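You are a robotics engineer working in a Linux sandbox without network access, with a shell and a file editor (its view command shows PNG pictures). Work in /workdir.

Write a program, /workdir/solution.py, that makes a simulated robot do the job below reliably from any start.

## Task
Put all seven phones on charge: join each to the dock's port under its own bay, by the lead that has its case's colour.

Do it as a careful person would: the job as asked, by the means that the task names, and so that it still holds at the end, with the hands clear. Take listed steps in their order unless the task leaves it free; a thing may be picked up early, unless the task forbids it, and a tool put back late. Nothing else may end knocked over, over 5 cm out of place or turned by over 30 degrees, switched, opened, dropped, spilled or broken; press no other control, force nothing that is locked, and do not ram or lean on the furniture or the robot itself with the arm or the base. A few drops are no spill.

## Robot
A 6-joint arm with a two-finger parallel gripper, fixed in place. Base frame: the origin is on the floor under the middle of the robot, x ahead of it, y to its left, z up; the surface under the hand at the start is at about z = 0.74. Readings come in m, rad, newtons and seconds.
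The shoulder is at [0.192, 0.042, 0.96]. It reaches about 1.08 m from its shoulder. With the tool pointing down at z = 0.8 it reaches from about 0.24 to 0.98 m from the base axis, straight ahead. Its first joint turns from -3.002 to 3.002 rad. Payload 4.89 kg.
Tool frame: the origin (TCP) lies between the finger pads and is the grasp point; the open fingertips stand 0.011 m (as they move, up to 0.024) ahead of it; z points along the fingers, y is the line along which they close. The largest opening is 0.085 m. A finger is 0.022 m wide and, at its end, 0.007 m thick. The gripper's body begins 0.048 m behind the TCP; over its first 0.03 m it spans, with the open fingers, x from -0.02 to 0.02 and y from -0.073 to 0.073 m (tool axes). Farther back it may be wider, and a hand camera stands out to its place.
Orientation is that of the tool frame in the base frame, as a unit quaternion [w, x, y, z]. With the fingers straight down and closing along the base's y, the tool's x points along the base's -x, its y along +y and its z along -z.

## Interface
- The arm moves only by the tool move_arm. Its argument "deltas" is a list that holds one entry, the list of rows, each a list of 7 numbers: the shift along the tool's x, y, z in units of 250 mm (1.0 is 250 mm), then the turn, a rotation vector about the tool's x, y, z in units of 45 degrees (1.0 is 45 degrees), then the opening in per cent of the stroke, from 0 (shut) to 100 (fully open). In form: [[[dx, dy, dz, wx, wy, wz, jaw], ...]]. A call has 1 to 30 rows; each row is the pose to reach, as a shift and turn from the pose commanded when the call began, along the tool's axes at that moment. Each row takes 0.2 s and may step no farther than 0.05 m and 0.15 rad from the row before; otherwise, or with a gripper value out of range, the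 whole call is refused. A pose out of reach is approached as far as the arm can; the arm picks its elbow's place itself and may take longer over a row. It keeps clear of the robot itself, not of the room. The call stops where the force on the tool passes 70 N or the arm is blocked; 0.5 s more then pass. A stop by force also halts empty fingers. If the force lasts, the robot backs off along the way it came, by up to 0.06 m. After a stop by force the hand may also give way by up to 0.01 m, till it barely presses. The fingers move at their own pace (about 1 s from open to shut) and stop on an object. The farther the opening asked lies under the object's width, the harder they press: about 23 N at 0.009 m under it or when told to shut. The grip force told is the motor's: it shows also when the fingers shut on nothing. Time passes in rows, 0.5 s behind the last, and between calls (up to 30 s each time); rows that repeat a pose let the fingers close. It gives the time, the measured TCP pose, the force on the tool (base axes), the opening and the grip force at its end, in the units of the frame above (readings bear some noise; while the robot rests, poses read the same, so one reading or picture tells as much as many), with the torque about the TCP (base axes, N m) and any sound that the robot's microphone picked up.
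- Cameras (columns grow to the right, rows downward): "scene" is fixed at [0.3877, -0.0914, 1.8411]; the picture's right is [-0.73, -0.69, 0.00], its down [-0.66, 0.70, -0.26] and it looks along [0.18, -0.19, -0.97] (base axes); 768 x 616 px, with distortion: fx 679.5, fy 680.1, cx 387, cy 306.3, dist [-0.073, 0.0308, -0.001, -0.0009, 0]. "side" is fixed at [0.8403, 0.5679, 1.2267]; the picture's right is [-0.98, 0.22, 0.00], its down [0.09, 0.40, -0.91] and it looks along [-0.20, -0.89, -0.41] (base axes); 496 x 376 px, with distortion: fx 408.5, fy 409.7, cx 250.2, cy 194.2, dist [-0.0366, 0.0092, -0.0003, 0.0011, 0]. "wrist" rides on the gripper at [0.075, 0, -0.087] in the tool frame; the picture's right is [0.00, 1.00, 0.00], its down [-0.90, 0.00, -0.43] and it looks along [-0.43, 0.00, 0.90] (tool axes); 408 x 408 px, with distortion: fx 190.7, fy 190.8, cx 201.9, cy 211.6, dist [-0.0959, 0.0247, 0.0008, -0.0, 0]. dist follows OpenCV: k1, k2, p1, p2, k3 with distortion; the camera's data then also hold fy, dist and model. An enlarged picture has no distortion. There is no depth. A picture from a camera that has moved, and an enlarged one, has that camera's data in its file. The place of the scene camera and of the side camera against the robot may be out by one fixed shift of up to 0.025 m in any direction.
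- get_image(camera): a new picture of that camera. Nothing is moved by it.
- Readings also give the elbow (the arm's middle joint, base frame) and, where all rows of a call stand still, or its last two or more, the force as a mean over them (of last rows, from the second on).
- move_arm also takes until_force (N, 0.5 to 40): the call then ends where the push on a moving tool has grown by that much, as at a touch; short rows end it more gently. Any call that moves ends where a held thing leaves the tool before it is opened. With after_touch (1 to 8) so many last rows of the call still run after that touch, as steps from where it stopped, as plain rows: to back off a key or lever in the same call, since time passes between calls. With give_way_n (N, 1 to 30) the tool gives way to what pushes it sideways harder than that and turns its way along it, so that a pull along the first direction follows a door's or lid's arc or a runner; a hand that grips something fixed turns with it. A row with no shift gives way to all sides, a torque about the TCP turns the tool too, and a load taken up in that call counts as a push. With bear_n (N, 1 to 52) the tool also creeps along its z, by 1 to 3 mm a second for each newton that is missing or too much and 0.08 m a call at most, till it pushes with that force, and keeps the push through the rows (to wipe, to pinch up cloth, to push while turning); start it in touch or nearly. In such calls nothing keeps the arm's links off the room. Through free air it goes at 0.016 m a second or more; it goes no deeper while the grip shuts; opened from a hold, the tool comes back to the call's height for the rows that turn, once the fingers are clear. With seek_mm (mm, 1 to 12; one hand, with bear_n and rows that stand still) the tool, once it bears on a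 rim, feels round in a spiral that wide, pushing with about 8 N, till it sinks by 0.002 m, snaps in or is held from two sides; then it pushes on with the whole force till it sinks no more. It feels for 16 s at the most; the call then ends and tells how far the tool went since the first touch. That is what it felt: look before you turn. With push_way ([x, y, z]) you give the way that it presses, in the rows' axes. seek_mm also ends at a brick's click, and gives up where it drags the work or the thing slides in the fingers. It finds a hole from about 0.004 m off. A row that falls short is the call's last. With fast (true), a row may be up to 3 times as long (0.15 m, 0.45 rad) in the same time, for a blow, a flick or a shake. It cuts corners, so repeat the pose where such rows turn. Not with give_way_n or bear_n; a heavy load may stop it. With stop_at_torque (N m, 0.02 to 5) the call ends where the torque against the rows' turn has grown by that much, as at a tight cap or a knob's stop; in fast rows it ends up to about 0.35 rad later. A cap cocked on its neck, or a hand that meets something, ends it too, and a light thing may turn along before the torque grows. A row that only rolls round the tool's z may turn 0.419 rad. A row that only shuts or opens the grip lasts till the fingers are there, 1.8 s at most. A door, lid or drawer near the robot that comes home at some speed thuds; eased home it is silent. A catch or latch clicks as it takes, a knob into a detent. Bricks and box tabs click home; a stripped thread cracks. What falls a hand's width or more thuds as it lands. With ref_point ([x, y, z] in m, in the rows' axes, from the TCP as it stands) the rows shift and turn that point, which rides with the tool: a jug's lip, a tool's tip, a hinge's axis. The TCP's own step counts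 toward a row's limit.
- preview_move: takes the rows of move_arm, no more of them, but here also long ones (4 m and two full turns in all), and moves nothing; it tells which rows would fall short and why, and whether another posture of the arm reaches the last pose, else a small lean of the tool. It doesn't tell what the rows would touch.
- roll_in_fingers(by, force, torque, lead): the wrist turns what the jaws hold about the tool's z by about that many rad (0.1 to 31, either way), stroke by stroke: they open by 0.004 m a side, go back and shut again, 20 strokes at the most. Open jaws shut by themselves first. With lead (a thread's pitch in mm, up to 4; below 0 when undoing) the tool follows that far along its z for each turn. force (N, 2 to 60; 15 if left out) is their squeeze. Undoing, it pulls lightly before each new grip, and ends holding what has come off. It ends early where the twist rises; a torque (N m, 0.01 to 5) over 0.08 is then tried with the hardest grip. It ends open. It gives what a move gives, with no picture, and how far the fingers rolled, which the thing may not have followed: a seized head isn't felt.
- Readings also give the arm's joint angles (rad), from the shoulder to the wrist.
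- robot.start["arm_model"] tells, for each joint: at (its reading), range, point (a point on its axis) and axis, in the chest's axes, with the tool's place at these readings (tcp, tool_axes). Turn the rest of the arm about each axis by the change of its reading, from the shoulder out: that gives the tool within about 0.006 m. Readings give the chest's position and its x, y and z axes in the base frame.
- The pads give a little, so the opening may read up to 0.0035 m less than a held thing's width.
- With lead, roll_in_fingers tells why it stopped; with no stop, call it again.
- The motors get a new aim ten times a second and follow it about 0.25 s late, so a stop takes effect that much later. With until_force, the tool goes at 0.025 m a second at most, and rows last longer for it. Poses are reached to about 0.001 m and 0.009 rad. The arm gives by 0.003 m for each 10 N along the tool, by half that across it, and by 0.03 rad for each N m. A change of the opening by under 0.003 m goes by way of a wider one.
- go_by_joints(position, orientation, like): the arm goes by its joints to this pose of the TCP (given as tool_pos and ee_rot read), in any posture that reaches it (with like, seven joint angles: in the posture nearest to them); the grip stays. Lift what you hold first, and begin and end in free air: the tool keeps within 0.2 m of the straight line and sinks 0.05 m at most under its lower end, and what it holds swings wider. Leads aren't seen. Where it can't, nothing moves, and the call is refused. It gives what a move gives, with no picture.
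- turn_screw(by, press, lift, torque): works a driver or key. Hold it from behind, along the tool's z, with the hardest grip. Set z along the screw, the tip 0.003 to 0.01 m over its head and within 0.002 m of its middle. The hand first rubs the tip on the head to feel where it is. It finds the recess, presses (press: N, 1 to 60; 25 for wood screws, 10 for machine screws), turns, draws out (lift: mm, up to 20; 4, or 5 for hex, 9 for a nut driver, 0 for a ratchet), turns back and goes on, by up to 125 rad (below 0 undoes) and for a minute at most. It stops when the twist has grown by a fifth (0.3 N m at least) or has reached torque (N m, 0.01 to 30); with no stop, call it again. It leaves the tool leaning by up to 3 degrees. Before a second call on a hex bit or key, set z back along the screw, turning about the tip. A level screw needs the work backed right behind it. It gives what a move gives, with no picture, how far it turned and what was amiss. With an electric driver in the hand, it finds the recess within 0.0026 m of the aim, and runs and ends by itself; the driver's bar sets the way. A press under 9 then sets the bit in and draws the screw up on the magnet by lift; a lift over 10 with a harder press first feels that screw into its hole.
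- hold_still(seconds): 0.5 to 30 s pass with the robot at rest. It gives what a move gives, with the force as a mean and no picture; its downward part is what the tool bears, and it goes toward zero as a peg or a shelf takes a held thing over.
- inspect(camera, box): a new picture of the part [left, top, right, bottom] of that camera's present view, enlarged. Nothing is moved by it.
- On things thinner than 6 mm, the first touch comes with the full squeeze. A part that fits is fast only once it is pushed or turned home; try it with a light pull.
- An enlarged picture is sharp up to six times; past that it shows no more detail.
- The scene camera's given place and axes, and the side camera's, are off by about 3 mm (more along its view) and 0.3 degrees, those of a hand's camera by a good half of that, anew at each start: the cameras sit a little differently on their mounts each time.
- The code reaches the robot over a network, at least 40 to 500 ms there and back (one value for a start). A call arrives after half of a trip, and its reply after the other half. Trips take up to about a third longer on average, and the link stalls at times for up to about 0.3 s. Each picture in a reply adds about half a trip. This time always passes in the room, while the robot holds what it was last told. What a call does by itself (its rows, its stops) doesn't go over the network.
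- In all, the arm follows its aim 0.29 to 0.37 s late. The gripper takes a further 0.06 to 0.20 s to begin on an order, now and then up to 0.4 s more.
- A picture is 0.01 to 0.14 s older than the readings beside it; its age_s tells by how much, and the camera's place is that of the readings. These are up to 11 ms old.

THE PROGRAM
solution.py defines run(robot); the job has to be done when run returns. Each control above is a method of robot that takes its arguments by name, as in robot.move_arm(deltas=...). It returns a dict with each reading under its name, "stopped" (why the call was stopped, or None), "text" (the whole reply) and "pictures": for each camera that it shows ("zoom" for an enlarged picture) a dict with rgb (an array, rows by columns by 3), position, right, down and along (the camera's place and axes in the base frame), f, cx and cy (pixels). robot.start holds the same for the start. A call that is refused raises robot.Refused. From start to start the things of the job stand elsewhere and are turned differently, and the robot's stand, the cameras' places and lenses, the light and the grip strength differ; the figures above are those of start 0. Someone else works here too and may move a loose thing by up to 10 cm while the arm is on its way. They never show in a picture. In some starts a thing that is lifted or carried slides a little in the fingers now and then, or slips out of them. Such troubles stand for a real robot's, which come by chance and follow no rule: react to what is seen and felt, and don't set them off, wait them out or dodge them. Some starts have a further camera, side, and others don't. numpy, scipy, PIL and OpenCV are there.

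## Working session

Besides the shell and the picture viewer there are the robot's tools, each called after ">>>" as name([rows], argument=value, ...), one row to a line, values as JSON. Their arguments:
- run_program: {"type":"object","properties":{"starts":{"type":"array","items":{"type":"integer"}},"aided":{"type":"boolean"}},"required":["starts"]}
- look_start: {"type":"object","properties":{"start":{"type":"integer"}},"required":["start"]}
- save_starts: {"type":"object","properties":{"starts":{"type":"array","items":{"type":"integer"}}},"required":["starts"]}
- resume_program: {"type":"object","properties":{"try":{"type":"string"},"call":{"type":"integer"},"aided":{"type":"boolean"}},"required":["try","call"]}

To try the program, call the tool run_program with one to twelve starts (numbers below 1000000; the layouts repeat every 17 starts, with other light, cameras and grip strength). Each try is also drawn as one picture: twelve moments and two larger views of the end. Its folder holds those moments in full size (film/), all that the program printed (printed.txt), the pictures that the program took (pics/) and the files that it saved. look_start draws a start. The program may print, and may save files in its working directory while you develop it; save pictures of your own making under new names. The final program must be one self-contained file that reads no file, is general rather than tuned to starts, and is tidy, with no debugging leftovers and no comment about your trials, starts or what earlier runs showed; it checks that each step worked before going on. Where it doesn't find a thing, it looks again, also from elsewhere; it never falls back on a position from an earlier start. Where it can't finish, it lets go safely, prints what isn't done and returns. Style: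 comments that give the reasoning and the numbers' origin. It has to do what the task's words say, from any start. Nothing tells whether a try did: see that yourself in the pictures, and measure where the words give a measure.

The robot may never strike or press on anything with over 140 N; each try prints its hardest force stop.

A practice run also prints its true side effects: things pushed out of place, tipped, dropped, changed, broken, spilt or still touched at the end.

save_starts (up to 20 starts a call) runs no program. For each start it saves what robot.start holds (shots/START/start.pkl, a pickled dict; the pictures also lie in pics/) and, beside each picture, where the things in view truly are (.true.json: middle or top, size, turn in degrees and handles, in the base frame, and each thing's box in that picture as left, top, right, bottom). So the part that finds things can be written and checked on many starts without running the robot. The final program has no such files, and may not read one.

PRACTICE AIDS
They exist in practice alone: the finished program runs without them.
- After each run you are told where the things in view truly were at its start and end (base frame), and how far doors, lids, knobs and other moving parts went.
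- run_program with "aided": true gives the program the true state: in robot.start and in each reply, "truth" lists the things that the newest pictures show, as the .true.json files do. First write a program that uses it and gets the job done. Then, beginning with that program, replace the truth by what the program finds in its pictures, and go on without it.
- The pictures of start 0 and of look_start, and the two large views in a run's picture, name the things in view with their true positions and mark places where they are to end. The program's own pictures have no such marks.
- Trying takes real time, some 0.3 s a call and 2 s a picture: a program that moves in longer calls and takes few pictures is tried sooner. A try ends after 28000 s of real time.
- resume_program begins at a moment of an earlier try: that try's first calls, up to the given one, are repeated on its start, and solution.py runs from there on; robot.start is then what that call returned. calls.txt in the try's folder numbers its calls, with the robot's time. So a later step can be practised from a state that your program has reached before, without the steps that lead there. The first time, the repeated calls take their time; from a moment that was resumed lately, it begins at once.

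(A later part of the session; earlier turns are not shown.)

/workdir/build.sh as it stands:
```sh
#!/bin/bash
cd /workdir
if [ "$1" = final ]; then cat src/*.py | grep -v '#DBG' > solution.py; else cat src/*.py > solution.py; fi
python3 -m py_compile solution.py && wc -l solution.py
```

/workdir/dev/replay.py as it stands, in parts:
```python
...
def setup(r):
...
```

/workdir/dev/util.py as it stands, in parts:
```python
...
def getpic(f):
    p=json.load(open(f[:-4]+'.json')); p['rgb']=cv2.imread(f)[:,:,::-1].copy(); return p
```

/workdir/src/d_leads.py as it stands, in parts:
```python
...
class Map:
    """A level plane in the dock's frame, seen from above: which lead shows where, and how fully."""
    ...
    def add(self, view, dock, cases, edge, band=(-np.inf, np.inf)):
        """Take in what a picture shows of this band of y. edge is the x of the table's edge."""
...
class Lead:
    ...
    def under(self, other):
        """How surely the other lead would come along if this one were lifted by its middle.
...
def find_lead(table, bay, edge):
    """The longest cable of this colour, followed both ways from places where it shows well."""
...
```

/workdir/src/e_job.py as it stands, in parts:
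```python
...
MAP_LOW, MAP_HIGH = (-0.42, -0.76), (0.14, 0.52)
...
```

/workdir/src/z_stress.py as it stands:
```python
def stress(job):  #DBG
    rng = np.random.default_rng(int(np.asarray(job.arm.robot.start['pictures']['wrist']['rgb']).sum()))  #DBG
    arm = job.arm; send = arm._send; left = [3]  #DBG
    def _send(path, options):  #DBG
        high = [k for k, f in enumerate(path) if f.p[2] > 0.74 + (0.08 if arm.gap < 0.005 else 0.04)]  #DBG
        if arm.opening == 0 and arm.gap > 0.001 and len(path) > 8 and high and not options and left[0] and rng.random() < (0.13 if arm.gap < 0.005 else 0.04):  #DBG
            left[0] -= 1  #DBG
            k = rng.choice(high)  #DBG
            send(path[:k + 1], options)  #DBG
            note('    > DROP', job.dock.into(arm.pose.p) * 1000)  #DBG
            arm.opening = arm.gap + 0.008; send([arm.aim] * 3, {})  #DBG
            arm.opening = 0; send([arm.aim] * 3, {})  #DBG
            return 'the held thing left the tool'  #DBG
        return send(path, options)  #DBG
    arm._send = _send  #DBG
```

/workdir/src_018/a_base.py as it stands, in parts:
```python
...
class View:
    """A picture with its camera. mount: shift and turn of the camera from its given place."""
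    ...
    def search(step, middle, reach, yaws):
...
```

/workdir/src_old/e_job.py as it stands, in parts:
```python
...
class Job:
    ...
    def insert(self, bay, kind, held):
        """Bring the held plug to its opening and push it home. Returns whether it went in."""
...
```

```bash
cd /workdir && cat src/d_leads.py; cat dev/replay.py
```

```text
# ---------------------------------------------------------------- leads on the table

class Kind:
    """A plug's sizes, measured in enlarged pictures; places are from the body's middle."""

    def __init__(self, name, length, width, height, metal, metal_width):
        self.name, self.length, self.width, self.height = name, length, width, height
        self.metal, self.metal_width = metal, metal_width
        self.tip = length / 2 + metal
        self.grip = length / 2 - 0.0055 - PAD_HALF      # the fingers stay 5.5 mm short of the dock


WIDE = Kind("wide", 0.0245, 0.016, 0.008, 0.008, 0.012)
SMALL = Kind("small", 0.022, 0.012, 0.007, 0.006, 0.0083)
CABLE_RADIUS = 0.0018
LEAD_LENGTH = 0.38      # cable and both bodies
TRACE_STEP = 0.004
TABLE, HIDDEN = -1, -2  # labels in a map; a lead has the number of its bay


def table_colour(colours):
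    """The bare table is the commonest colour on it; it gives the light's cast and strength."""
    colours = colours.reshape(-1, 3)
    for share in (60, 80):
        off = np.linalg.norm(colours - np.median(colours, 0), axis=1)
        colours = colours[off <= np.percentile(off, share)]
    return np.maximum(np.median(colours, 0), 1)


def chroma(ratio):
    """Hue and its strength as a complex number, from a colour divided by the table's."""
    return ratio @ np.exp(2j * np.pi / 3 * np.arange(3)).astype(np.complex64)


def case_colours(view, dock):
    """Each phone's case against the table's colour, read along the rim's front and sides."""
    table, seen = view.sample(dock.out(grid(span(-0.2, -0.04, 0.004), span(-0.3, 0.3, 0.004), 0)))
    table = table_colour(table[seen])
    inset = PHONE_HALF - PHONE_RIM / 2
    rim = np.vstack([grid([SOCKET_AT[0] + PHONE_RIM / 2], span(-0.025, 0.025, 0.001), DOCK_HEIGHT)[0],
                     grid(span(0.015, 0.05, 0.001), [-inset, inset], DOCK_HEIGHT).reshape(-1, 3)])
    # the rim is only two pixels wide here, so it is sought where the outline is brightest
    offsets = grid(span(-0.006, 0.006, 0.001), span(-0.006, 0.006, 0.001), 0).reshape(-1, 1, 3)
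    outlines = [view.sample(dock.out(rim + offsets + bay_middle(bay)))[0] for bay in range(BAYS)]
    return np.array([np.median(colours[colours.max(-1).mean(1).argmax()], 0) for colours in outlines]) / table


def behind_dock(eye, points):
    """Which points the dock hides from an eye, all in the dock's frame."""
    low, high = np.array([-0.005, -DOCK_HALF - 0.003, -1]), np.array([DOCK_DEPTH, DOCK_HALF + 0.003, DOCK_HEIGHT + 0.002])
    way = eye - points + 1e-9
    a, b = (low - points) / way, (high - points) / way
    return np.maximum(np.minimum(a, b).max(-1), 0) < np.maximum(a, b).min(-1)


class Map:
    """A level plane in the dock's frame, seen from above: which lead shows where, and how fully."""

    def __init__(self, low, high, step, height=0.005):
        self.low, self.step = np.array(low[:2], float), step
        self.points = grid(span(low[0], high[0], step), span(low[1], high[1], step), height)
        shape = self.points.shape[:2]
        self.label, self.cover = np.full(shape, HIDDEN), np.zeros(shape, np.float32)
        self.shade = np.zeros(shape, np.float32)

    def part(self, band):
        return np.s_[:, slice(*np.searchsorted(self.points[0, :, 1], band))]

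    def forget(self, band):
        self.label[self.part(band)] = HIDDEN

    def add(self, view, dock, cases, edge, band=(-np.inf, np.inf)):
        """Take in what a picture shows of this band of y. edge is the x of the table's edge."""
        part = self.part(band)
        points = self.points[part]
        rgb, seen = view.sample(dock.out(points))
        seen &= ~behind_dock(dock.into(view.camera.p), points)
        down = view.camera.into(dock.out(points))
        seen &= down[..., 1] < 0.13 * down[..., 2]       # lower down are the fingers
        on_table = seen & (points[..., 0] > edge)
        if on_table.sum() < 100:
            return
        table = table_colour(rgb[on_table][::7])
        ratio = rgb / table
        hue, case_hue = chroma(ratio), chroma(cases)
        # Shadows and the table's grain: the median over 6 cm, which no plug fills.
        coarse = max(1, int(0.004 / self.step))
        bare = on_table & (points[..., 0] > edge + 0.004) & (abs(hue) < 0.2)
        unknown = ndimage.binary_dilation(~bare[::coarse, ::coarse])        # with the cables' shadows
        nearest = ndimage.distance_transform_edt(unknown, return_distances=False, return_indices=True)
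        level = ratio.mean(-1)[::coarse, ::coarse][tuple(nearest)]
        level = cv2.medianBlur(np.clip(level * 100, 0, 255).astype(np.uint8), 15) / np.float32(100)
        level = np.maximum(cv2.resize(level, seen.shape[::-1]), 0.75)
        bright = ratio.mean(-1) / level
        # A coloured lead is known by its hue, which shade and blurred edges leave alone;
        # a case with no hue to speak of is known by being brighter than the table.
        plain = abs(case_hue) < 0.2 * cases.mean(-1)
        apart = abs(np.angle(hue[..., None] * case_hue.conj()))
        apart[..., plain] = np.pi
        label = apart.argmin(-1)

        def narrow(amount):
            """Drop what is broader than a plug, or past the edge than a cable: glare, or the floor."""
            amount = np.maximum(amount * seen, 0).astype(np.float32)
            return np.where(on_table, *[cv2.morphologyEx(amount, cv2.MORPH_TOPHAT, np.ones((n, n), np.uint8))
                                        for n in (int(0.03 / self.step) | 1, int(0.008 / self.step) | 1)])

        cover = narrow(abs(hue) / level) / abs(case_hue)[label] * (apart.min(-1) < 0.6)
        # Pictures clip at 255: white then reads less than it is, and in glare it can't be told at all.
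        glare = level * table.mean() > 238
        for bay in np.flatnonzero(plain):
            pale = narrow(np.where(rgb.mean(-1) > 248, 1, (bright - 1) / (cases[bay].mean() - 1)))
            pale *= (abs(hue) < 0.28 * ratio.mean(-1)) & ~glare
            label[pale > cover] = bay
            cover = np.maximum(cover, pale)
        label[cover < 0.4] = TABLE
        self.shade[part][seen] = np.log(ratio.mean(-1) + 0.1)[seen]
        seen &= ~(glare & (label == TABLE))
        self.label[part][seen], self.cover[part][seen] = label[seen], np.minimum(cover, 1)[seen]

    def front_edge(self):
        """The x of the table's edge: the sharpest change of shade that runs all along the dock."""
        xs, shade = self.points[:, 0, 0], blur(self.shade, 1)
        seen = ndimage.binary_erosion(self.shade != 0, iterations=3)
        change = np.ma.median(np.ma.array(abs(np.gradient(shade, axis=0)), mask=~seen), axis=1).filled(0)
        return xs[(change * (xs < -0.2) * (seen.sum(1) > 100)).argmax()]

    def at(self, image, points, order=1, outside=0.0):
        index = (np.asarray(points)[..., :2] - self.low) / self.step
        return ndimage.map_coordinates(image, np.moveaxis(index, -1, 0), order=order, cval=outside)

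    def evidence(self, bay):
        """1 where this lead shows, -1 on bare table, and about 0 where it may lie hidden."""
        own = np.where(self.label == bay, np.clip(4 * self.cover - 1.8, -0.2, 1), -0.3)
        return np.where(self.label == TABLE, -1.0, own).astype(np.float32)


class Plug:
    """A plug lying on the table; frame is at its body's middle, x toward the tip."""

    def __init__(self, bay, kind, place, yaw, score):
        self.bay, self.kind, self.score = bay, kind, score
        self.frame = Frame.level([place[0], place[1], kind.height / 2], yaw)
        self.landing = 0.0      # how far ahead of their grip the fingers find room to come down


def plug_pattern(kind, step):
    """Points round a plug and weights that sum to 1 where the evidence is as a plug would give."""
    x, y = [a.ravel() for a in np.meshgrid(span(-0.026, 0.018, step), span(-0.013, 0.013, step))]
    outside = np.maximum(abs(x) - kind.length / 2, abs(y) - kind.width / 2 - 0.0002)
    tail = x < -kind.length / 2
    # the metal mirrors whatever is near, often the body, so it doesn't count
    metal = (x > 0) & (abs(y) < kind.metal_width / 2 + 0.0005)
    weights = (0.45 * share(outside < 0) + 0.2 * share(tail & (abs(y) < CABLE_RADIUS))
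               - 0.35 * share((outside > 0) & (outside < 0.004) & ~metal & ~(tail & (abs(y) < 0.003))))
    used = weights != 0
    return np.stack([x, y], -1)[used], weights[used]


def share(mask):
    return mask / mask.sum()


def find_plug(table, bay, kind, place, reach):
    """Where near this place a plug of this kind and colour fits best; None if nothing is like one."""
    evidence = blur(table.evidence(bay), 0.0005 / table.step)
    solid = blur((table.label == bay).astype(np.float32), 0.004 / table.step) > 0.5
    solid &= np.linalg.norm((table.points - place)[..., :2], axis=-1) < reach
    stride = round(0.002 / table.step)
    middles = table.points[::stride, ::stride][solid[::stride, ::stride]][:, :2]
    if not len(middles):
        return None

    def scores(pattern, places, yaw):
        points, weights = pattern
        return table.at(evidence, places[..., None, :] + points @ turn(yaw * UP)[:2, :2].T, outside=-0.3) @ weights

    rough, fine = plug_pattern(kind, 0.002), plug_pattern(kind, 0.0005)
    yaws = np.radians(np.arange(0, 360, 12))
    rough_scores = np.array([scores(rough, middles, yaw) for yaw in yaws])
    plugs = []
    while len(plugs) < 3 and rough_scores.max() > 0.3:
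        a, k = np.unravel_index(rough_scores.argmax(), rough_scores.shape)
        first = np.r_[middles[k], yaws[a]]
        fit = minimize(lambda q: -scores(fine, q[:2], q[2]), first, method="Nelder-Mead", options=dict(
            initial_simplex=first + np.vstack([np.zeros(3), np.diag([0.001, 0.001, 0.08])]), xatol=1e-3, fatol=2e-4))
        plugs.append(Plug(bay, kind, fit.x[:2], fit.x[2], -fit.fun))
        rough_scores[:, np.linalg.norm(middles - middles[k], axis=1) < 0.011] = -1
    return max(plugs, key=lambda plug: plug.score, default=None)


def trace_cable(table, evidence, start, yaw, behind=None):
    """Follow a lead from a point, also across places where others hide it: (score, points)."""
    bends = np.radians(span(-24, 24, 6))     # the tightest loops have a radius of 1 cm
    paths = np.array(start, float)[None, None] if behind is None else behind[None]
    first = paths.shape[1]
    yaws, sums = np.array([yaw]), np.zeros(1)
    best = (0.0, paths[0])
    for count in range(first, int(1.08 * LEAD_LENGTH / TRACE_STEP)):
        new_yaws = (yaws[:, None] + bends).ravel()
        parent = np.repeat(np.arange(len(yaws)), len(bends))
        ends = paths[parent, -1] + TRACE_STEP * np.stack([np.cos(new_yaws), np.sin(new_yaws)], -1)
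        gain = table.at(evidence, ends, outside=-0.3) - 2.5 * np.tile(bends, len(yaws)) ** 2
        if count > 10:      # never back along the part already followed
            gain -= 1.1 * (abs(paths[parent, :-10] - ends[:, None]).max(-1).min(1) < 0.0025)
        new_sums = sums[parent] + gain
        order = np.argsort(-new_sums)
        # keep the best of each cluster of like endings, so that real alternatives survive
        cells = np.round(ends[order] / 0.001) @ [1e6, 1e3] + np.round(new_yaws[order] / 0.2)
        kept = order[np.sort(np.unique(cells, return_index=True)[1])[:30]]
        paths = np.concatenate([paths[parent[kept]], ends[kept, None]], 1)
        yaws, sums = new_yaws[kept], new_sums[kept]
        if sums[0] > best[0]:
            best = (sums[0], paths[0])
        if sums[0] < best[0] - 9:
            break
    return best


class Lead:
    """A lead as the map shows it: its path from plug to plug, a point every millimetre."""

    def __init__(self, table, bay, points):
        self.bay = bay
        along = np.arange(len(points)) * TRACE_STEP
        fine = span(0, along[-1], 0.001)
        self.path = ndimage.gaussian_filter1d(np.stack([np.interp(fine, along, c) for c in points.T], -1),
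                                              2, axis=0, mode="nearest")
        self.whole = abs(along[-1] - LEAD_LENGTH) < 0.03
        self.labels = table.at(table.label, self.path, order=0, outside=HIDDEN)
        # The path is to start at the wide plug. That fills 0.78 of a 6 mm blur, the small one 0.64
        # and a cable 0.24; what other leads hide counts half.
        own, leads = [blur(mask.astype(np.float32), 0.006 / table.step) for mask in (table.label == bay, table.label >= 0)]
        ends = [table.at(own / (1 - 0.5 * (leads - own)), end).max() for end in (self.path[:20], self.path[-20:])]
        if ends[0] < ends[1]:
            self.path, self.labels = self.path[::-1], self.labels[::-1]
        # of a trace that breaks off, the lead's middle may lie beyond the end
        self.broken = not self.whole and (min(ends) < 0.52 or len(fine) < 250)
        self.middle = round(500 * LEAD_LENGTH) if self.broken else len(fine) // 2

    def end(self, kind):
        """Roughly where this plug lies."""
        path = self.path if kind is WIDE else self.path[::-1]
        way = path[8] - path[min(45, len(path) - 1)]
        return Plug(self.bay, kind, path[11], np.arctan2(way[1], way[0]), 0.0)

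    @property
    def sides(self):
        """The range of y that it takes up."""
        return self.path[:, 1].min(), self.path[:, 1].max()

    def under(self, other):
        """How surely the other lead would come along if this one were lifted by its middle.

        It counts the millimetres that the other hides. Those near the middle count most: farther
        out the other slides off, which decides between two leads that each lie once on top.
        """
        hidden = np.flatnonzero((cdist(self.path, other.path).min(1) < 0.004) & (self.labels == other.bay))
        return (0.3 + 2 * np.exp(-abs(hidden - self.middle) / 40)).sum() * (len(hidden) > 1)

    def standing(self):
        """Where its bend may stand on edge: (place, heading of the cable), or None.

        From above such a bend is a hairpin; it ends the trace, or shows under half its width.
        """
        if self.broken:
            i = max(len(self.path) - 21, 0)
            return self.path[i], self.yaw_at(i)
        near = np.arange(self.middle - 65, self.middle + 16)
        widths = np.linalg.norm(self.path[near] - self.path[near + 50], axis=1)
        i = near[widths.argmin()]
        return ((self.path[i] + self.path[i + 50]) / 2, self.yaw_at(i)) if widths.min() < 0.019 else None

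    def yaw_at(self, i):
        way = self.path[min(i + 8, len(self.path) - 1)] - self.path[max(i - 8, 0)]
        return np.arctan2(way[1], way[0])

    def centred(self, i):
        """The middle of the curved piece that the finger pads would cover at this point."""
        return (self.path[i] + self.path[[max(i - 11, 0), min(i + 11, len(self.path) - 1)]].mean(0)) / 2


def find_lead(table, bay, edge):
    """The longest cable of this colour, followed both ways from places where it shows well."""
    own = (table.label == bay).astype(np.float32)
    evidence = blur(table.evidence(bay), 0.0008 / table.step)
    # a cable fills about a third of the wider blur; plugs and glare fill more, specks less
    wide = blur(own, 0.004 / table.step)
    seeds = table.points[(evidence > 0.6) & (wide > 0.25) & (wide < 0.5) & (table.points[..., 0] > edge + 0.02)][:, :2]
    yaws = np.radians(np.arange(0, 180, 6))
    lines = span(-0.012, 0.012, 0.002)[:, None, None] * np.stack([np.cos(yaws), np.sin(yaws)], -1)
    seeds = seeds[::max(1, len(seeds) // 300)]
    straight = table.at(evidence, seeds[:, None, None] + lines).mean(1)
    best = (8.0, None)
    for _ in range(4):
        if not len(seeds) or straight.max() < 0.5:
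            break
        k, a = np.unravel_index(straight.argmax(), straight.shape)
        score, half = trace_cable(table, evidence, seeds[k], yaws[a])
        more, path = trace_cable(table, evidence, None, yaws[a] + np.pi, half[::-1])
        score += more + 15 * sum(table.at(wide, end).max() > 0.6 for end in (path[:6], path[-6:]))
        if score > best[0]:
            best = (score, path)
        straight[np.linalg.norm(seeds[:, None] - path, axis=-1).min(1) < 0.012] = -1
    return None if best[1] is None else Lead(table, bay, best[1])


def stands_out(top, bay, kind, mouth):
    """By how much a plug at this opening falls short of being home; None if there is no plug.

    top is a map of the plane of the plug's upper face. Only the body's back half is matched,
    since the dock may hide its front.
    """
    points, weights = plug_pattern(kind, 0.0005)
    back = points[:, 0] < 0.003
    offsets = grid(span(-0.011, 0.004, 0.0002), span(-0.002, 0.002, 0.0004), 0)[..., :2]
    places = mouth[:2] - [kind.length / 2, 0] + offsets[:, :, None] + points[back]
    scores = top.at(blur(top.evidence(bay), 0.0005 / top.step), places) @ weights[back] / abs(weights[back]).sum()
    best = np.unravel_index(scores.argmax(), scores.shape)
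    note('  seat', bay, kind.name, round(scores.max(), 2), offsets[best] * 1000)  #DBG
    # a seated plug scores about 0.9, and its body lies 1.3 mm into the opening's frame
    return 0.0013 - offsets[best][0] if scores.max() > 0.55 else None
# helpers to replay a run's survey pictures offline
import sys,time,pickle,os,re; sys.path[:0]=['/workdir/dev','/workdir']
from util import *
os.chdir('/tmp')
from solution import *
def setup(r):
    log=open(f'/workdir/runs/{r}/log.txt').read().split('\n')
    l=[x for x in log if ' dock [' in x][0]; c0=int(l[1:l.index(']')])
    v=[float(x) for x in re.findall(r'-?\d+\.\d*',l)]
    dock=Frame.level(np.array(v[:3])/1000,np.radians(v[3]))
    B=bycall(r); cs=list(B)
    cases=case_colours(View(getpic(B[cs[1]])),dock)
    surveys={}
    for c in cs:
        if c>c0:
            p=json.load(open(B[c][:-4]+'.json'))
            if dock.into(np.array(p['position']))[2]>0.33: surveys[c]=B[c]
    return dock,cases,surveys,B
```

```bash
cd /workdir && cat src/a_base.py src/b_arm.py src/c_dock.py src/y_debug.py
```

```text
"""Put seven phones on charge: wide plug into the dock's port, small plug into the phone."""
import cv2
import numpy as np
from scipy import ndimage
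from scipy.optimize import least_squares, minimize
from scipy.spatial.distance import cdist
from scipy.spatial.transform import Rotation

UP = np.array([0.0, 0.0, 1.0])
np.set_printoptions(precision=2, suppress=True, linewidth=200)  #DBG
STATE = {'calls': 0}  #DBG
def note(*a):  #DBG
    with open('log.txt', 'a') as f: print('[%d]' % STATE['calls'], *a, file=f)  #DBG
TABLE_GUESS = 0.74      # given with the task; a touch measures it

# The dock, measured in enlarged pictures. Its frame has the origin on the table under the
# middle of the front face, x into the dock and y to the left of someone who faces it.
BAYS = 7
BAY_PITCH = 0.088
DOCK_HALF, DOCK_DEPTH, DOCK_HEIGHT = 0.312, 0.24, 0.067     # height with the phones
PHONE_HALF, PHONE_LENGTH, PHONE_RIM = 0.0395, 0.160, 0.006
PORT_AT = np.array([0.0, -0.030, 0.025])        # from the middle of its bay
SOCKET_AT = np.array([-0.002, 0.0, 0.060])


def bay_middle(bay):
    return np.array([0.0, ((BAYS - 1) / 2 - bay) * BAY_PITCH, 0.0])


def heading(yaw):
    return np.array([np.cos(yaw), np.sin(yaw), 0.0])


def wrap(angle):
    return (angle + np.pi) % (2 * np.pi) - np.pi


def turn(vector):
    return Rotation.from_rotvec(vector).as_matrix()


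def turn_between(a, b):
    """Rotation vector that takes the axes a to the axes b, in the frame they are given in."""
    return Rotation.from_matrix(b @ a.T).as_rotvec()


class Frame:
    """A place and three axes (the columns of R)."""

    def __init__(self, p, R):
        self.p, self.R = np.array(p, float), np.array(R, float)

    @classmethod
    def level(cls, p, yaw):
        return cls(p, turn(yaw * UP))

    @property
    def yaw(self):
        return np.arctan2(self.R[1, 0], self.R[0, 0])

    def out(self, points):
        return np.asarray(points, float) @ self.R.T + self.p

    def into(self, points):
        return (np.asarray(points, float) - self.p) @ self.R

    def __mul__(self, other):
        return Frame(self.out(other.p), self.R @ other.R)

    def inverse(self):
        return Frame(-self.p @ self.R, self.R.T)

    def shifted(self, by):
        return Frame(self.p + by, self.R)


class View:
    """A picture with its camera. mount: shift and turn of the camera from its given place."""

    def __init__(self, picture, mount=np.zeros(6)):
        self.rgb = np.asarray(picture["rgb"], np.float32)
        axes = np.array([picture[k] for k in ("right", "down", "along")], float).T
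        self.given = Frame(picture["position"], Rotation.from_matrix(axes).as_matrix())
        self.f = np.array([picture["f"], picture.get("fy", picture["f"])], float)
        self.centre = np.array([picture["cx"], picture["cy"]], float)
        self.dist = picture.get("dist")
        self.remount(mount)

    def remount(self, mount):
        self.camera = self.given * Frame(mount[:3], turn(mount[3:]))

    def project(self, points):
        q = self.camera.into(points)
        depth = np.maximum(q[..., 2], 1e-6)
        x, y = np.clip(q[..., 0] / depth, -3, 3), np.clip(q[..., 1] / depth, -3, 3)
        if self.dist is not None:
            k1, k2, p1, p2, k3 = self.dist
            r2 = x * x + y * y
            s = 1 + r2 * (k1 + r2 * (k2 + r2 * k3))
            x, y = (x * s + 2 * p1 * x * y + p2 * (r2 + 2 * x * x),
                    y * s + 2 * p2 * x * y + p1 * (r2 + 2 * y * y))
        return np.stack([x, y], -1) * self.f + self.centre

    def sample(self, points, image=None):
        """Colours at a grid of points in the room, and which of the points are in view."""
        uv = self.project(points).astype(np.float32)
        rows, cols = self.rgb.shape[:2]
        seen = (uv >= 0).all(-1) & (uv[..., 0] <= cols - 1) & (uv[..., 1] <= rows - 1)
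        return cv2.remap(self.rgb if image is None else image, uv[..., 0], uv[..., 1],
                         cv2.INTER_LINEAR, borderMode=cv2.BORDER_REPLICATE), seen


def span(low, high, step):
    return np.arange(low, high + step / 2, step)


def grid(xs, ys, z):
    """Points of a level grid; x runs along the rows' index and y along the columns'."""
    x, y = np.meshgrid(xs, ys, indexing="ij")
    return np.stack([x, y, np.full_like(x, z)], -1)


def blur(image, sigma):
    return cv2.GaussianBlur(image, (0, 0), sigma)


# ---------------------------------------------------------------- finding the dock

def dock_pattern(step):
    """The dock from above: bright rims round dark screens, a dark back, the table around."""
    xs, ys = span(-0.03, DOCK_DEPTH + 0.03, step), span(-DOCK_HALF - 0.03, DOCK_HALF + 0.03, step)
    x, y = np.meshgrid(span(xs[0], xs[-1], step / 3), span(ys[0], ys[-1], step / 3), indexing="ij")
    pattern = np.where((x > -0.01) & (x < DOCK_DEPTH) & (abs(y) < DOCK_HALF), 0.2, 0.6)
    across = abs((y + BAY_PITCH / 2) % BAY_PITCH - BAY_PITCH / 2)
    inset = np.minimum(PHONE_HALF - across, PHONE_LENGTH / 2 - abs(x - SOCKET_AT[0] - PHONE_LENGTH / 2))
    inset[abs(y) > BAYS * BAY_PITCH / 2] = -1
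    pattern[inset > 0] = 1.0
    pattern[inset > PHONE_RIM] = 0.0
    return blur(pattern.astype(np.float32), 3)[::3, ::3].copy(), np.array([xs[0], ys[0], 0.0])


def find_dock(view, around=None, hidden_below=None):
    """Best match of the dock's top in a picture: (correlation, the dock's frame).

    The picture is laid out on the plane of the phones' tops for each turn of the dock.
    """
    value = np.log(view.rgb.max(-1) + 8)
    value = np.clip(value - np.median(value), -1.2, 0.5)
    if hidden_below is not None:
        value[hidden_below:] = -0.6

    def search(step, middle, reach, yaws):
        pattern, corner = dock_pattern(step)
        xs = span(corner[0] - reach, DOCK_DEPTH + 0.03 + reach, step)
        ys = span(corner[1] - reach, -corner[1] + reach, step)
        points = grid(xs, ys, DOCK_HEIGHT)
        best = (-1.0, Frame.level(middle, yaws[0]))
        for yaw in yaws:
            frame = Frame.level(middle, yaw)
            top, seen = view.sample(frame.out(points), value)
            top[~seen] = -0.3
            match = cv2.matchTemplate(blur(top, 0.8), pattern, cv2.TM_CCOEFF_NORMED)
            # the ports face the robot, with room for the leads between its stand and them
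            match[middle @ heading(yaw) + xs[:len(match)] - corner[0] < 0.42] = -1
            i, j = np.unravel_index(match.argmax(), match.shape)
            if match[i, j] > best[0]:
                best = (float(match[i, j]), Frame.level(frame.out(np.array([xs[i], ys[j], 0.0]) - corner), yaw))
        return best

    if around is None:
        rough = search(0.008, TABLE_GUESS * UP, 1.0, np.radians(np.arange(-180, 180, 4)))[1]
    else:
        rough = search(0.006, around.p, 0.2, around.yaw + np.radians(span(-21, 21, 3)))[1]
    return search(0.003, rough.p, 0.03, rough.yaw + np.radians(span(-4, 4, 0.5)))


# ---------------------------------------------------------------- the arm

FINGER_TIP = 0.024      # the nearly shut fingers end this far ahead of the TCP
PAD_HALF = 0.011
FULL_OPENING = 0.085
ROW_TIME = 0.2
CLEAR_ROWS = 235        # the gripper hides the wrist picture below this row
FINGERS_DOWN = np.diag([-1.0, 1.0, -1.0])
OUT_OF_REACH = "out of reach"


def hand_axes(yaw, tilt=0.0, roll=0.0):
    """Fingers down with their front edge toward yaw; tilt swings their tips ahead, roll to the left."""
    return turn(yaw * UP) @ turn([roll, -tilt, 0]) @ FINGERS_DOWN


def hand_angles(R):
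    """The reverse of hand_axes."""
    x, y, z, w = Rotation.from_matrix(R @ FINGERS_DOWN).as_quat()
    yaw = wrap(2 * np.arctan2(z, w))
    swing = Rotation.from_matrix(turn(-yaw * UP) @ R @ FINGERS_DOWN).as_rotvec()
    return np.array([yaw, -swing[1], swing[0]])


def tip_height(tilt):
    """Height of the TCP when the fingertips touch the table."""
    return FINGER_TIP * np.cos(tilt) + PAD_HALF * np.sin(tilt)


def wrist_turn(place, yaw):
    """About how far from its middle the last joint stands; the arm's plane passes 0.13 m off its axis."""
    return wrap(yaw - np.arctan2(place[1], place[0]) + 0.25)


class Arm:
    """Moves to poses in the base frame, which move_arm wants as steps from its last aim."""

    def __init__(self, robot):
        self.robot, self.reply = robot, robot.start
        self.aim = self.pose
        self.doubt = 0.0005 ** 2        # variance of our idea of the aim
        self.opening = FULL_OPENING
        self.heard = ""
        self.mount = np.zeros(6)
        self.lens = View(robot.start["pictures"]["wrist"])
        self.camera_on_hand = self.pose.inverse() * self.lens.given
        self.model = {k: np.array(v, float) for k, v in robot.start["arm_model"].items()}
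        self.chest = Frame(robot.start["chest position"], np.array(robot.start["chest axes"]).T)

    @property
    def pose(self):
        w, x, y, z = self.reply["ee_rot"]
        return Frame(self.reply["tool_pos"], Rotation.from_quat([x, y, z, w]).as_matrix())

    @property
    def force(self):
        return np.array(self.reply.get("mean force", self.reply["ft_force"]), float)

    @property
    def gap(self):
        return self.reply["finger_gap"]

    def _forward(self, angles):
        m, frame = self.model, self.chest
        for point, axis, change in zip(m["point"], m["axis"], angles - m["at"]):
            R = turn(axis * change)
            frame = frame * Frame(point - R @ point, R)
        return frame * Frame(m["tcp"], m["tool_axes"].T)

    def reaches(self, pose):
        """Whether the present posture gets there with some room left in every joint."""
        low, high = self.model["range"].T.copy()
        free = high > low
        low, high = low[free] + 0.06, high[free] - 0.06
        low[2] += 0.25      # a nearly straight elbow places the hand badly
        angles = np.array(self.reply["joint angles"], float)
        guess = angles[free]
        guess[0] += wrap(np.arctan2(pose.p[1], pose.p[0]) - np.arctan2(self.aim.p[1], self.aim.p[0]))
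        guess[-1] = wrap(guess[0] - hand_angles(pose.R)[0])

        def miss(q):
            angles[free] = q
            got = self._forward(angles)
            return np.r_[got.p - pose.p, 0.3 * turn_between(got.R, pose.R)]

        fit = least_squares(miss, np.clip(guess, low + 0.01, high - 0.01), bounds=(low, high),
                            xtol=1e-4, ftol=1e-4, max_nfev=25)
        if np.linalg.norm(fit.fun) > 0.001:
            return False
        # The model lacks the robot's body, which is in the way close by and once the first joint
        # has swung some 1.9 rad; there the robot itself is asked.
        if abs(fit.x[0]) < 1.75 and np.hypot(*pose.p[:2]) > 0.38:
            return True
        level = hand_angles(self.aim.R)[0] - hand_angles(pose.R)[0]
        STATE['calls'] += 1  #DBG
        return "body" not in self.robot.preview_move(deltas=self._rows([Frame(pose.p, turn(level * UP) @ pose.R)]))["text"]

    @staticmethod
    def _angles(pose):
        """The hand's angles, with the yaw unwrapped so that no turn leads through the last joint's stop."""
        angles = hand_angles(pose.R)
        angles[0] = np.arctan2(pose.p[1], pose.p[0]) - 0.25 + wrist_turn(pose.p, angles[0])
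        return angles

    def _path(self, start, goal, speed):
        first, last = self._angles(start), self._angles(goal)
        # a row may turn 0.15 rad
        count = int(np.ceil(max(np.linalg.norm(goal.p - start.p) / (speed * ROW_TIME),
                                np.linalg.norm(last - first) / 0.125, 1e-3)))
        return [Frame(start.p + s * (goal.p - start.p), hand_axes(*(first + s * (last - first))))
                for s in np.arange(1, count) / count] + [goal]

    def move(self, *legs, opening=None, rest=0, **options):
        """Run along legs of (pose, speed in m/s). Returns why it was stopped, or None."""
        if opening is not None:
            self.opening = opening
        path = []
        for goal, speed in legs:
            path += self._path(path[-1] if path else self.aim, goal, speed)
        path += [path[-1] if path else self.aim] * (rest if path else max(rest, 1))
        self.heard = ""
        while path:
            # 30 rows to a call, and under half a turn, where a rotation vector would flip
            count = 1
            while count < min(30, len(path)) and np.linalg.norm(turn_between(self.aim.R, path[count].R)) < 2.8:
                count += 1
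            part, path = path[:count], path[count:]
            stopped = self._send(part, options)
            if stopped:
                return stopped
        return None

    def _rows(self, path):
        rows = [[*(self.aim.into(f.p) / 0.25), *(self.aim.R.T @ turn_between(self.aim.R, f.R) / (np.pi / 4)),
                 100 * self.opening / FULL_OPENING] for f in path]
        return [np.round(rows, 6).tolist()]

    def _send(self, path, options):
        start = self.aim
        self.reply = self.robot.move_arm(deltas=self._rows(path), **options)
        self.heard += str(self.reply.get("heard", ""))
        stopped, pose = self.reply["stopped"], self.pose
        if not stopped and OUT_OF_REACH in self.reply["text"]:
            stopped = OUT_OF_REACH
        STATE['calls'] += 1  #DBG
        if (stopped and 'as was asked' not in stopped) or self.heard not in ('', 'snap'): note('    >', stopped, '|', self.heard, '|', self.force, [l for l in self.reply['text'].split('\n') if OUT_OF_REACH in l])  #DBG
        points = np.array([start.p] + [f.p for f in path])
        steps = np.linalg.norm(np.diff(points, axis=0), axis=1)
        if stopped and "row's line" in stopped:
            # the aim stays on the path, as far along as the hand got
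            shares = np.linspace(0, 1, 41)[:, None, None]
            line = points[:-1] + shares * np.diff(points, axis=0)
            k, row = np.unravel_index(np.linalg.norm(line - pose.p, axis=-1).argmin(), line.shape[:2])
            self.aim = Frame(line[k, row], min(path, key=lambda f: np.linalg.norm(turn_between(f.R, pose.R))).R)
            self.doubt += 0.0005 ** 2
        elif stopped or "bear_n" in options or np.linalg.norm(pose.p - path[-1].p) > 0.015:
            self.aim, self.doubt = pose, 0.001 ** 2
        else:
            self.aim = path[-1]
            self.doubt += (0.001 * steps.sum()) ** 2
            if np.linalg.norm(self.force) < 2 and steps.sum() > 0.003:
                # The free hand scatters round the true aim: 0.4 mm after slow rows, 1.3 mm after
                # quick ones. Averaging these misses keeps our idea of the aim from drifting.
                scatter = 0.0004 if steps[steps > 0][-1] < 0.0025 else 0.0013
                gain = self.doubt / (self.doubt + scatter ** 2)
                self.doubt *= 1 - gain
                self.aim = Frame(self.aim.p + gain * (pose.p - self.aim.p),
                                 turn(0.05 * turn_between(self.aim.R, pose.R)) @ self.aim.R)
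        return stopped

    def go_by_joints(self, pose):
        """For where a straight line leaves the arm's reach. Returns why it failed, or None."""
        x, y, z, w = Rotation.from_matrix(pose.R).as_quat()
        STATE['calls'] += 1; note('    > by joints')  #DBG
        try:
            self.reply = self.robot.go_by_joints(position=pose.p.tolist(), orientation=[w, x, y, z],
                                                 like=list(self.reply["joint angles"]))
        except self.robot.Refused:
            return OUT_OF_REACH
        self.aim, self.doubt = self.pose, 0.001 ** 2
        return self.reply["stopped"]

    def look(self, points=None):
        """A wrist picture, enlarged to just take in these points if there are any."""
        STATE['calls'] += 1  #DBG
        if points is None:
            return View(self.robot.get_image(camera="wrist")["pictures"]["wrist"], self.mount)
        self.lens.camera = self.pose * self.camera_on_hand
        uv = self.lens.project(points).reshape(-1, 2)
        size = self.lens.rgb.shape[1]
        half = np.clip(np.ptp(uv, axis=0).max() / 2, size / 12, size / 2)       # sharp up to six times
        middle = np.clip((uv.min(0) + uv.max(0)) / 2, half, size - half)
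        box = [int(round(v)) for v in np.r_[middle - half, middle + half]]
        return View(self.robot.inspect(camera="wrist", box=box)["pictures"]["zoom"], self.mount)

    def nearest(self, pose):
        """This pose, moved toward or away from the base as far as it takes to reach it; or None."""
        outward = heading(np.arctan2(pose.p[1], pose.p[0]))
        way = outward if np.hypot(*pose.p[:2]) < 0.6 else -outward
        return next(filter(self.reaches, (pose.shifted(by * way) for by in span(0, 0.3, 0.015))), None)

    def viewpoint(self, place, yaw, tilt):
        """The pose that puts the camera at this place, or as near to it as the arm reaches."""
        R = hand_axes(yaw, tilt)
        return self.nearest(Frame(place - R @ self.camera_on_hand.p, R))


# ---------------------------------------------------------------- ports and sockets

def find_opening(view, dock, middle, outer, inner, shades, reach):
    """Where a framed opening in the dock's front shows: (correlation, pixel), or None.

    outer and inner are the frame's half sizes; shades are of the wall, the frame and the hole.
    """
    step, margin = 0.00015, 0.0017
    count = np.round((np.array(outer) + margin) / step).astype(int)
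    y, z = np.meshgrid(*[np.arange(-n, n + 1) * step for n in count], indexing="ij")

    def box(half):
        return np.clip((half[0] - abs(y)) / step + 0.5, 0, 1) * np.clip((half[1] - abs(z)) / step + 0.5, 0, 1)

    wall, rim, hole = shades
    pattern = blur((wall + (rim - wall) * box(outer) + (hole - rim) * box(inner)).astype(np.float32), 2.5)
    extra = int(reach / step)
    y, z = np.meshgrid(*[np.arange(-n - extra, n + extra + 1) * step for n in count], indexing="ij")
    front, seen = view.sample(dock.out(middle + np.stack([0 * y, y, z], -1)), view.rgb.max(-1))
    match = cv2.matchTemplate(front, pattern, cv2.TM_CCOEFF_NORMED)
    i, j = np.unravel_index(match.argmax(), match.shape)
    whole = seen[i:i + pattern.shape[0], j:j + pattern.shape[1]].all()
    if not whole or min(i, j) == 0 or max(i, j) == 2 * extra or match[i, j] < 0.6:
        return None

    def peak(a, b, c):
        return 0.5 * (a - c) / min(a - 2 * b + c, -1e-9)

    offset = np.array([0, i - extra + peak(*match[i - 1:i + 2, j]), j - extra + peak(*match[i, j - 1:j + 2])])
    return match[i, j], view.project(dock.out(middle + step * offset))


PORT_LOOK = dict(outer=(0.0075, 0.0035), inner=(0.0068, 0.0028), shades=(0.15, 1.0, 0.0))
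SOCKET_LOOK = dict(outer=(0.0056, 0.0027), inner=(0.0048, 0.0019), shades=(1.0, 0.7, 0.0))


def fit_dock(views, dock):
    """Dock, sockets and the camera's mounting error that best explain these close views.

    The views look from different sides, so a camera that sits off its given place (by some 2 mm
    and 0.2 degrees) would see the same port in different places. Returns None if too little shows.
    """
    guess, mount = dock, np.zeros(6)
    sockets = np.array([bay_middle(b) + SOCKET_AT for b in range(BAYS)])
    nominal = sockets.copy()

    def unpack(x):
        return (Frame.level(guess.p + x[:3], guess.yaw + x[3]), x[4:10],
                nominal + x[10:13] + x[13:].reshape(BAYS, 3))

    # known beforehand: the dock's place roughly and its height by touch; its turn; the mount;
    # the phones together; each phone in its bay
    spread = np.r_[0.02, 0.02, 0.0001, 0.05, [0.002] * 3, [0.004] * 3, [0.002] * 3, [0.001, 0.001, 0.0002] * BAYS]
    x = np.zeros(len(spread))
    for reach in (0.011, 0.003):
        sightings = []
        for view in views:
            view.remount(mount)
            for bay in range(BAYS):
                for is_port, place, look in ((True, bay_middle(bay) + PORT_AT, PORT_LOOK),
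                                             (False, sockets[bay], SOCKET_LOOK)):
                    uv = view.project(dock.out(place))
                    if (uv > 0).all() and (uv < view.rgb.shape[0]).all():
                        found = find_opening(view, dock, place, reach=reach, **look)
                        if found:
                            sightings.append((view, bay, is_port, found[1]))
        if len(sightings) < 12:
            return None

        def misses(x):
            dock, mount, sockets = unpack(x)
            for view in views:
                view.remount(mount)
            return np.array([view.project(dock.out(bay_middle(bay) + PORT_AT if is_port else sockets[bay])) - uv
                             for view, bay, is_port, uv in sightings])

        for loss in ("soft_l1", "cauchy"):
            x = least_squares(lambda x: np.r_[misses(x).ravel() / 0.4, x / spread], x,
                              x_scale=spread, loss=loss, f_scale=2.0).x
        dock, mount, sockets = unpack(x)
    good = np.linalg.norm(misses(x), axis=1) < 1.5
    note('fit', len(good), good.sum(), np.sqrt((misses(x)[good] ** 2).mean()).round(2), mount * 1000, (sockets - nominal).mean(0) * 1000)  #DBG
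    # Both end bays must show: otherwise the fit could be a whole bay off.
    seen = {bay for (_, bay, is_port, _), ok in zip(sightings, good) if ok and not is_port}
    if good.sum() < 12 or not {0, BAYS - 1} <= seen:
        return None
    return dock, mount, sockets
PAL=np.array([[0,170,0],[255,140,0],[150,60,220],[255,255,255],[230,0,0],[40,90,255],[240,220,0],[30,30,30],[110,110,110]],np.uint8)  #DBG
def keep(m,plugs=(),lines=(),k=1,name='map'):  #DBG
    im=cv2.resize(PAL[m.label],None,fx=k,fy=k,interpolation=cv2.INTER_NEAREST)  #DBG
    def px(P): return np.round((((np.asarray(P)[...,:2]-m.low)/m.step+.5)*k-.5)[...,::-1]*16).astype(np.int32)  #DBG
    for p in plugs:  #DBG
        L,W=p.kind.length/2,p.kind.width/2  #DBG
        cv2.polylines(im,[px(p.frame.out([[-L,-W,0],[L,-W,0],[p.kind.tip,0,0],[L,W,0],[-L,W,0]]))],True,(0,255,255) if p.kind is WIDE else (255,0,255),1,cv2.LINE_AA,4)  #DBG
    for l in lines: cv2.polylines(im,[px(l)],False,(0,0,0),1,cv2.LINE_AA,4)  #DBG
    cv2.imwrite('%s_%03d.png'%(name,STATE['calls']),im[::-1,::-1,::-1])  #DBG
```

```bash
cd /workdir && cp src/z_stress.py dev/z_stress_drop.py && printf 'def stress(job): pass  #DBG\n' > src/z_stress.py && ./build.sh && ls runs | awk -F_ '{print $1}' | sort | uniq -c && ls runs | grep -E "^01[78]" && cat dev/util.py | head -60
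```

```text
1461 solution.py
      1 002
      1 003
      1 004
      1 005
      1 006
      1 007
      4 009
      4 010
      6 011
      3 012
      1 013
      4 014
      4 015
     12 016
     12 017
     12 018
     10 019
      8 020
     10 021
017_start13
017_start14
017_start15
017_start16
017_start17
017_start20
017_start21
017_start25
017_start26
017_start3
017_start36
017_start8
018_start38
018_start39
018_start40
018_start41
018_start42
018_start43
018_start44
018_start47
018_start48
018_start50
018_start52
018_start53
import numpy as np, cv2, pickle, json
def load_start(i): return pickle.load(open(f'/workdir/shots/{i}/start.pkl','rb'))
def axes(p): return np.array([p['right'],p['down'],p['along']],float)
def project(p,P):
    P=np.asarray(P,float); q=(P-np.array(p['position']))@axes(p).T
    x=q[...,0]/q[...,2]; y=q[...,1]/q[...,2]
    d=p.get('dist')
    if d is not None:
        k1,k2,p1,p2,k3=d; r2=x*x+y*y; s=1+k1*r2+k2*r2*r2+k3*r2**3
        x,y=x*s+2*p1*x*y+p2*(r2+2*x*x), y*s+p1*(r2+2*y*y)+2*p2*x*y
    return np.stack([p['f']*x+p['cx'],p.get('fy',p['f'])*y+p['cy']],-1)
def ray(p,uv):
    uv=np.asarray(uv,float).reshape(-1,1,2)
    K=np.array([[p['f'],0,p['cx']],[0,p.get('fy',p['f']),p['cy']],[0,0,1]])
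    d=p.get('dist'); d=np.zeros(5) if d is None else np.array(d,float)
    n=cv2.undistortPoints(uv,K,d).reshape(-1,2)
    return np.c_[n,np.ones(len(n))]@axes(p)
def onz(p,uv,z):
    r=ray(p,uv); c=np.array(p['position']); return c+r*((z-c[2])/r[:,2])[:,None]
def tri(obs):
    A=np.zeros((3,3));b=np.zeros(3)
    for p,uv in obs:
        r=ray(p,uv)[0]; r/=np.linalg.norm(r); M=np.eye(3)-np.outer(r,r); A+=M; b+=M@np.array(p['position'])
    return np.linalg.solve(A,b)
import glob,os
def pic(run,name):
    fs=glob.glob(f'/workdir/runs/{run}*/**/{name}.pkl',recursive=True)
    o=pickle.load(open(fs[0],'rb')); p=list(o['pictures'].values())[0]; p['o']=o; return p
def sheet(ims,fn,cols=3,size=None,labels=None):
    ims=[cv2.resize(i,size,interpolation=cv2.INTER_CUBIC) if size else i.copy() for i in ims]
    H=max(i.shape[0] for i in ims); W=max(i.shape[1] for i in ims)
    rows=-(-len(ims)//cols); S=np.zeros((rows*H,cols*W,3),np.uint8)
    for k,i in enumerate(ims):
        i=np.ascontiguousarray(i if i.ndim==3 else np.dstack([i]*3))
        if labels: cv2.putText(i,str(labels[k]),(4,16),0,0.55,(255,255,0),1)
        S[k//cols*H:k//cols*H+i.shape[0],k%cols*W:k%cols*W+i.shape[1]]=i
    cv2.imwrite('/workdir/v/'+fn+'.png',S[:,:,::-1])
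def pics(run,kinds=('wrist','zoom')):
    out=[]
    for f in sorted(glob.glob(f'/workdir/runs/{run}/pics/*.png'),key=lambda f:int(os.path.basename(f).split('_')[0])):
        if os.path.basename(f)[:-4].split('_')[1] in kinds:
            p=json.load(open(f[:-4]+'.json')); p['rgb']=cv2.imread(f)[:,:,::-1].copy(); p['name']=os.path.basename(f)[:-4]; out.append(p)
    return out
def bycall(run):
    cs=[int(l.split()[0]) for l in open(f'/workdir/runs/{run}/calls.txt') if l.split()[-1] in ('inspect','get_image')]
    fs=sorted([f for f in glob.glob(f'/workdir/runs/{run}/pics/*.png') if not os.path.basename(f).startswith('000')],key=lambda f:int(os.path.basename(f).split('_')[0]))
    return dict(zip(cs,fs))
def getpic(f):
    p=json.load(open(f[:-4]+'.json')); p['rgb']=cv2.imread(f)[:,:,::-1].copy(); return p
```

```bash
cd /workdir && cat > dev/clasp.py <<'EOF'
import sys; sys.path.insert(0,'/workdir/dev')
from replay import *
from multiprocessing import Pool
def one(r):
    try:
        dock,cases,surveys,B=setup(r)
    except Exception as e:
        return r+' '+repr(e)
    log=open(f'/workdir/runs/{r}/log.txt').read()
    edge=float(re.search(r'edge (-?[\d.]+)',log).group(1))
    m=Map(MAP_LOW,MAP_HIGH,0.001)
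    for c in list(surveys)[:4]:
        m.add(View(getpic(surveys[c])),dock,cases,edge)
    L={b:find_lead(m,b,edge) for b in range(7)}
    L={b:l for b,l in L.items() if l}
    out=[]
    for a in L:
        for b in L:
            if a<b and (L[a].under(L[b]) or L[b].under(L[a])):
                out.append('%d<%d:%.1f/%.1f'%(a,b,L[a].under(L[b]),L[b].under(L[a])))
    return r+' '+' '.join(out)
if __name__=='__main__':
    with Pool(4) as p:
        for s in p.map(one,sys.argv[1:]): print(s)
EOF
nproc; timeout 500 python3 dev/clasp.py 021_start0 $(ls runs | grep -E "^01[678]")
```

```text
2
021_start0 1<2:0.0/6.0 3<4:10.1/2.2 5<6:4.4/6.0
016_start1 1<2:1.8/1.6
016_start10 3<4:0.0/5.1 5<6:6.2/2.0
016_start11 0<4:11.9/0.0 1<2:10.7/0.0 3<6:6.6/9.5
016_start12 3<6:4.7/0.0
016_start17 FileNotFoundError(2, 'No such file or directory')
016_start2 
016_start3 
016_start5 0<2:2.5/6.9
016_start6 3<4:0.0/6.1 3<6:13.1/0.0 4<6:4.5/1.4
016_start7 1<2:21.9/1.4
016_start8 
016_start9 3<4:51.1/3.0
017_start13 
017_start14 3<4:6.2/3.5 5<6:0.0/6.2
017_start15 
017_start16 3<4:6.9/2.5
017_start17 1<2:0.0/6.0 3<4:5.9/1.5 5<6:4.6/5.7
017_start20 
017_start21 0<2:14.1/0.0
017_start25 
017_start26 3<4:52.5/2.9
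017_start3 
017_start36 
017_start8 
018_start38 0<2:12.9/0.0
018_start39 0<2:3.1/6.8
018_start40 3<4:0.0/5.2 3<6:10.6/0.0 4<6:3.7/1.3
018_start41 1<2:20.2/1.3
018_start42 
018_start43 3<4:52.1/2.2
018_start44 3<4:0.0/5.1 5<6:8.2/2.0
018_start47 
018_start48 3<4:5.9/3.5
018_start50 3<4:8.0/1.7
018_start52 1<2:2.6/1.1
018_start53 
```

```bash
cd /workdir && cat dev/sub.py; cat src/*.py | grep -v '#DBG' > /tmp/fin.py; awk 'length>112{print FILENAME": "FNR": "length}' /tmp/fin.py | wc -l; awk 'length>112{print FNR": "length": "$0}' /tmp/fin.py; python3 -m pyflakes /tmp/fin.py 2>&1 | head; python3 - <<'EOF'
import re,ast,collections
src=open('/tmp/fin.py').read()
t=ast.parse(src)
names=set()
for n in ast.walk(t):
    if isinstance(n,(ast.FunctionDef,ast.ClassDef)): names.add(n.name)
    if isinstance(n,ast.Name) and isinstance(n.ctx,ast.Store): names.add(n.id)
    if isinstance(n,ast.Attribute) and isinstance(n.ctx,ast.Store): names.add(n.attr)
    if isinstance(n,ast.arg): names.add(n.arg)
loads=collections.Counter()
for n in ast.walk(t):
    if isinstance(n,ast.Name) and isinstance(n.ctx,ast.Load): loads[n.id]+=1
    if isinstance(n,ast.Attribute) and isinstance(n.ctx,ast.Load): loads[n.attr]+=1
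print([n for n in names if not loads[n]])
# unused locals
for f in ast.walk(t):
    if isinstance(f,ast.FunctionDef):
        st={n.id for n in ast.walk(f) if isinstance(n,ast.Name) and isinstance(n.ctx,ast.Store)}|{a.arg for a in f.args.args}
        ld={n.id for n in ast.walk(f) if isinstance(n,ast.Name) and isinstance(n.ctx,ast.Load)}
        if st-ld-{'_','self'}: print(f.name,st-ld-{'_','self'})
EOF
```

```text
def sub(fn, a, b):
    fn='/workdir/src/'+fn
    s=open(fn).read(); assert s.count(a)==1,(fn,a,s.count(a)); open(fn,'w').write(s.replace(a,b))
22
267: 123:         return "body" not in self.robot.preview_move(deltas=self._rows([Frame(pose.p, turn(level * UP) @ pose.R)]))["text"]
427: 114:     spread = np.r_[0.02, 0.02, 0.0001, 0.05, [0.002] * 3, [0.004] * 3, [0.002] * 3, [0.001, 0.001, 0.0002] * BAYS]
512: 122:     low, high = np.array([-0.005, -DOCK_HALF - 0.003, -1]), np.array([DOCK_DEPTH, DOCK_HALF + 0.003, DOCK_HEIGHT + 0.002])
638: 115:         return table.at(evidence, places[..., None, :] + points @ turn(yaw * UP)[:2, :2].T, outside=-0.3) @ weights
648: 117:             initial_simplex=first + np.vstack([np.zeros(3), np.diag([0.001, 0.001, 0.08])]), xatol=1e-3, fatol=2e-4))
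695: 123:         own, leads = [blur(mask.astype(np.float32), 0.006 / table.step) for mask in (table.label == bay, table.label >= 0)]
696: 114:         ends = [table.at(own / (1 - 0.5 * (leads - own)), end).max() for end in (self.path[:20], self.path[-20:])]
751: 119:     seeds = table.points[(evidence > 0.6) & (wide > 0.25) & (wide < 0.5) & (table.points[..., 0] > edge + 0.02)][:, :2]
780: 114:     scores = top.at(blur(top.evidence(bay), 0.0005 / top.step), places) @ weights[back] / abs(weights[back]).sum()
922: 116:                                       [[0, y + a, b] for a in (-0.085, 0.085) for b in (0.01, 0.07)], FULL_OPENING))
943: 114:         view = self.go_look(middle + 0.24 * UP, 0, GRIP_TILT, middle + grid([-0.05, 0.03], [-0.045, 0.045], 0.05))
985: 113:             if not lead or any(lead.sides[1] > low - 0.1 and lead.sides[0] < high + 0.1 for low, high in ranges):
1014: 118:         return [other for other in self.leads.values() if other is not lead and lead.under(other) > other.under(lead)]
1059: 118:         fits = near.at(blur(near.evidence(lead.bay), 2.5), lead.path[max(i - 24, 0):i + 25] + shifts[:, None]).mean(1)
1060: 114:         best = (fits - 10 * np.linalg.norm(shifts, axis=1)).argmax()      # a straight piece fits all along itself
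1066: 122:         between = Frame.level([*place, 0], yaw).out(grid(span(-PAD_HALF, PAD_HALF, 0.001), span(-0.007, 0.007, 0.001), 0))
1087: 117:         return [self.dock * Frame([x - run * np.cos(a), y, tip_height(0) + 0.003 + hang * np.sin(a)], hand_axes(yaw))
1112: 118:         path = [self.dock * Frame(point + up * UP, hand_axes(yaw)) for point, up in zip(across, (0.026, 0.022, 0.01))]
1152: 116:         arc = [start.shifted(way * [1 - np.cos(a), 1 - np.cos(a), np.sin(a)]) for a in np.radians(span(4, 90, 8.6))]
1213: 116:         return crowd < 0.03 and self.hand_fits(plug.frame.out([along, 0, 0]), plug.frame.yaw, width + SPARE_OPENING)
1298: 114:         arm.move((self.hand_at(bay, kind, held, kind.metal + 0.005), 0.005), until_force=14)    # it snaps at 10 N
1329: 118:                 if held and not (self.bring(bay, kind, held) and self.push(bay, kind, held)) and self.arm.gap > 0.002:
python3.13: No module named pyflakes
['__mul__', '_', '__init__']
hand_angles {'y', 'x'}
```

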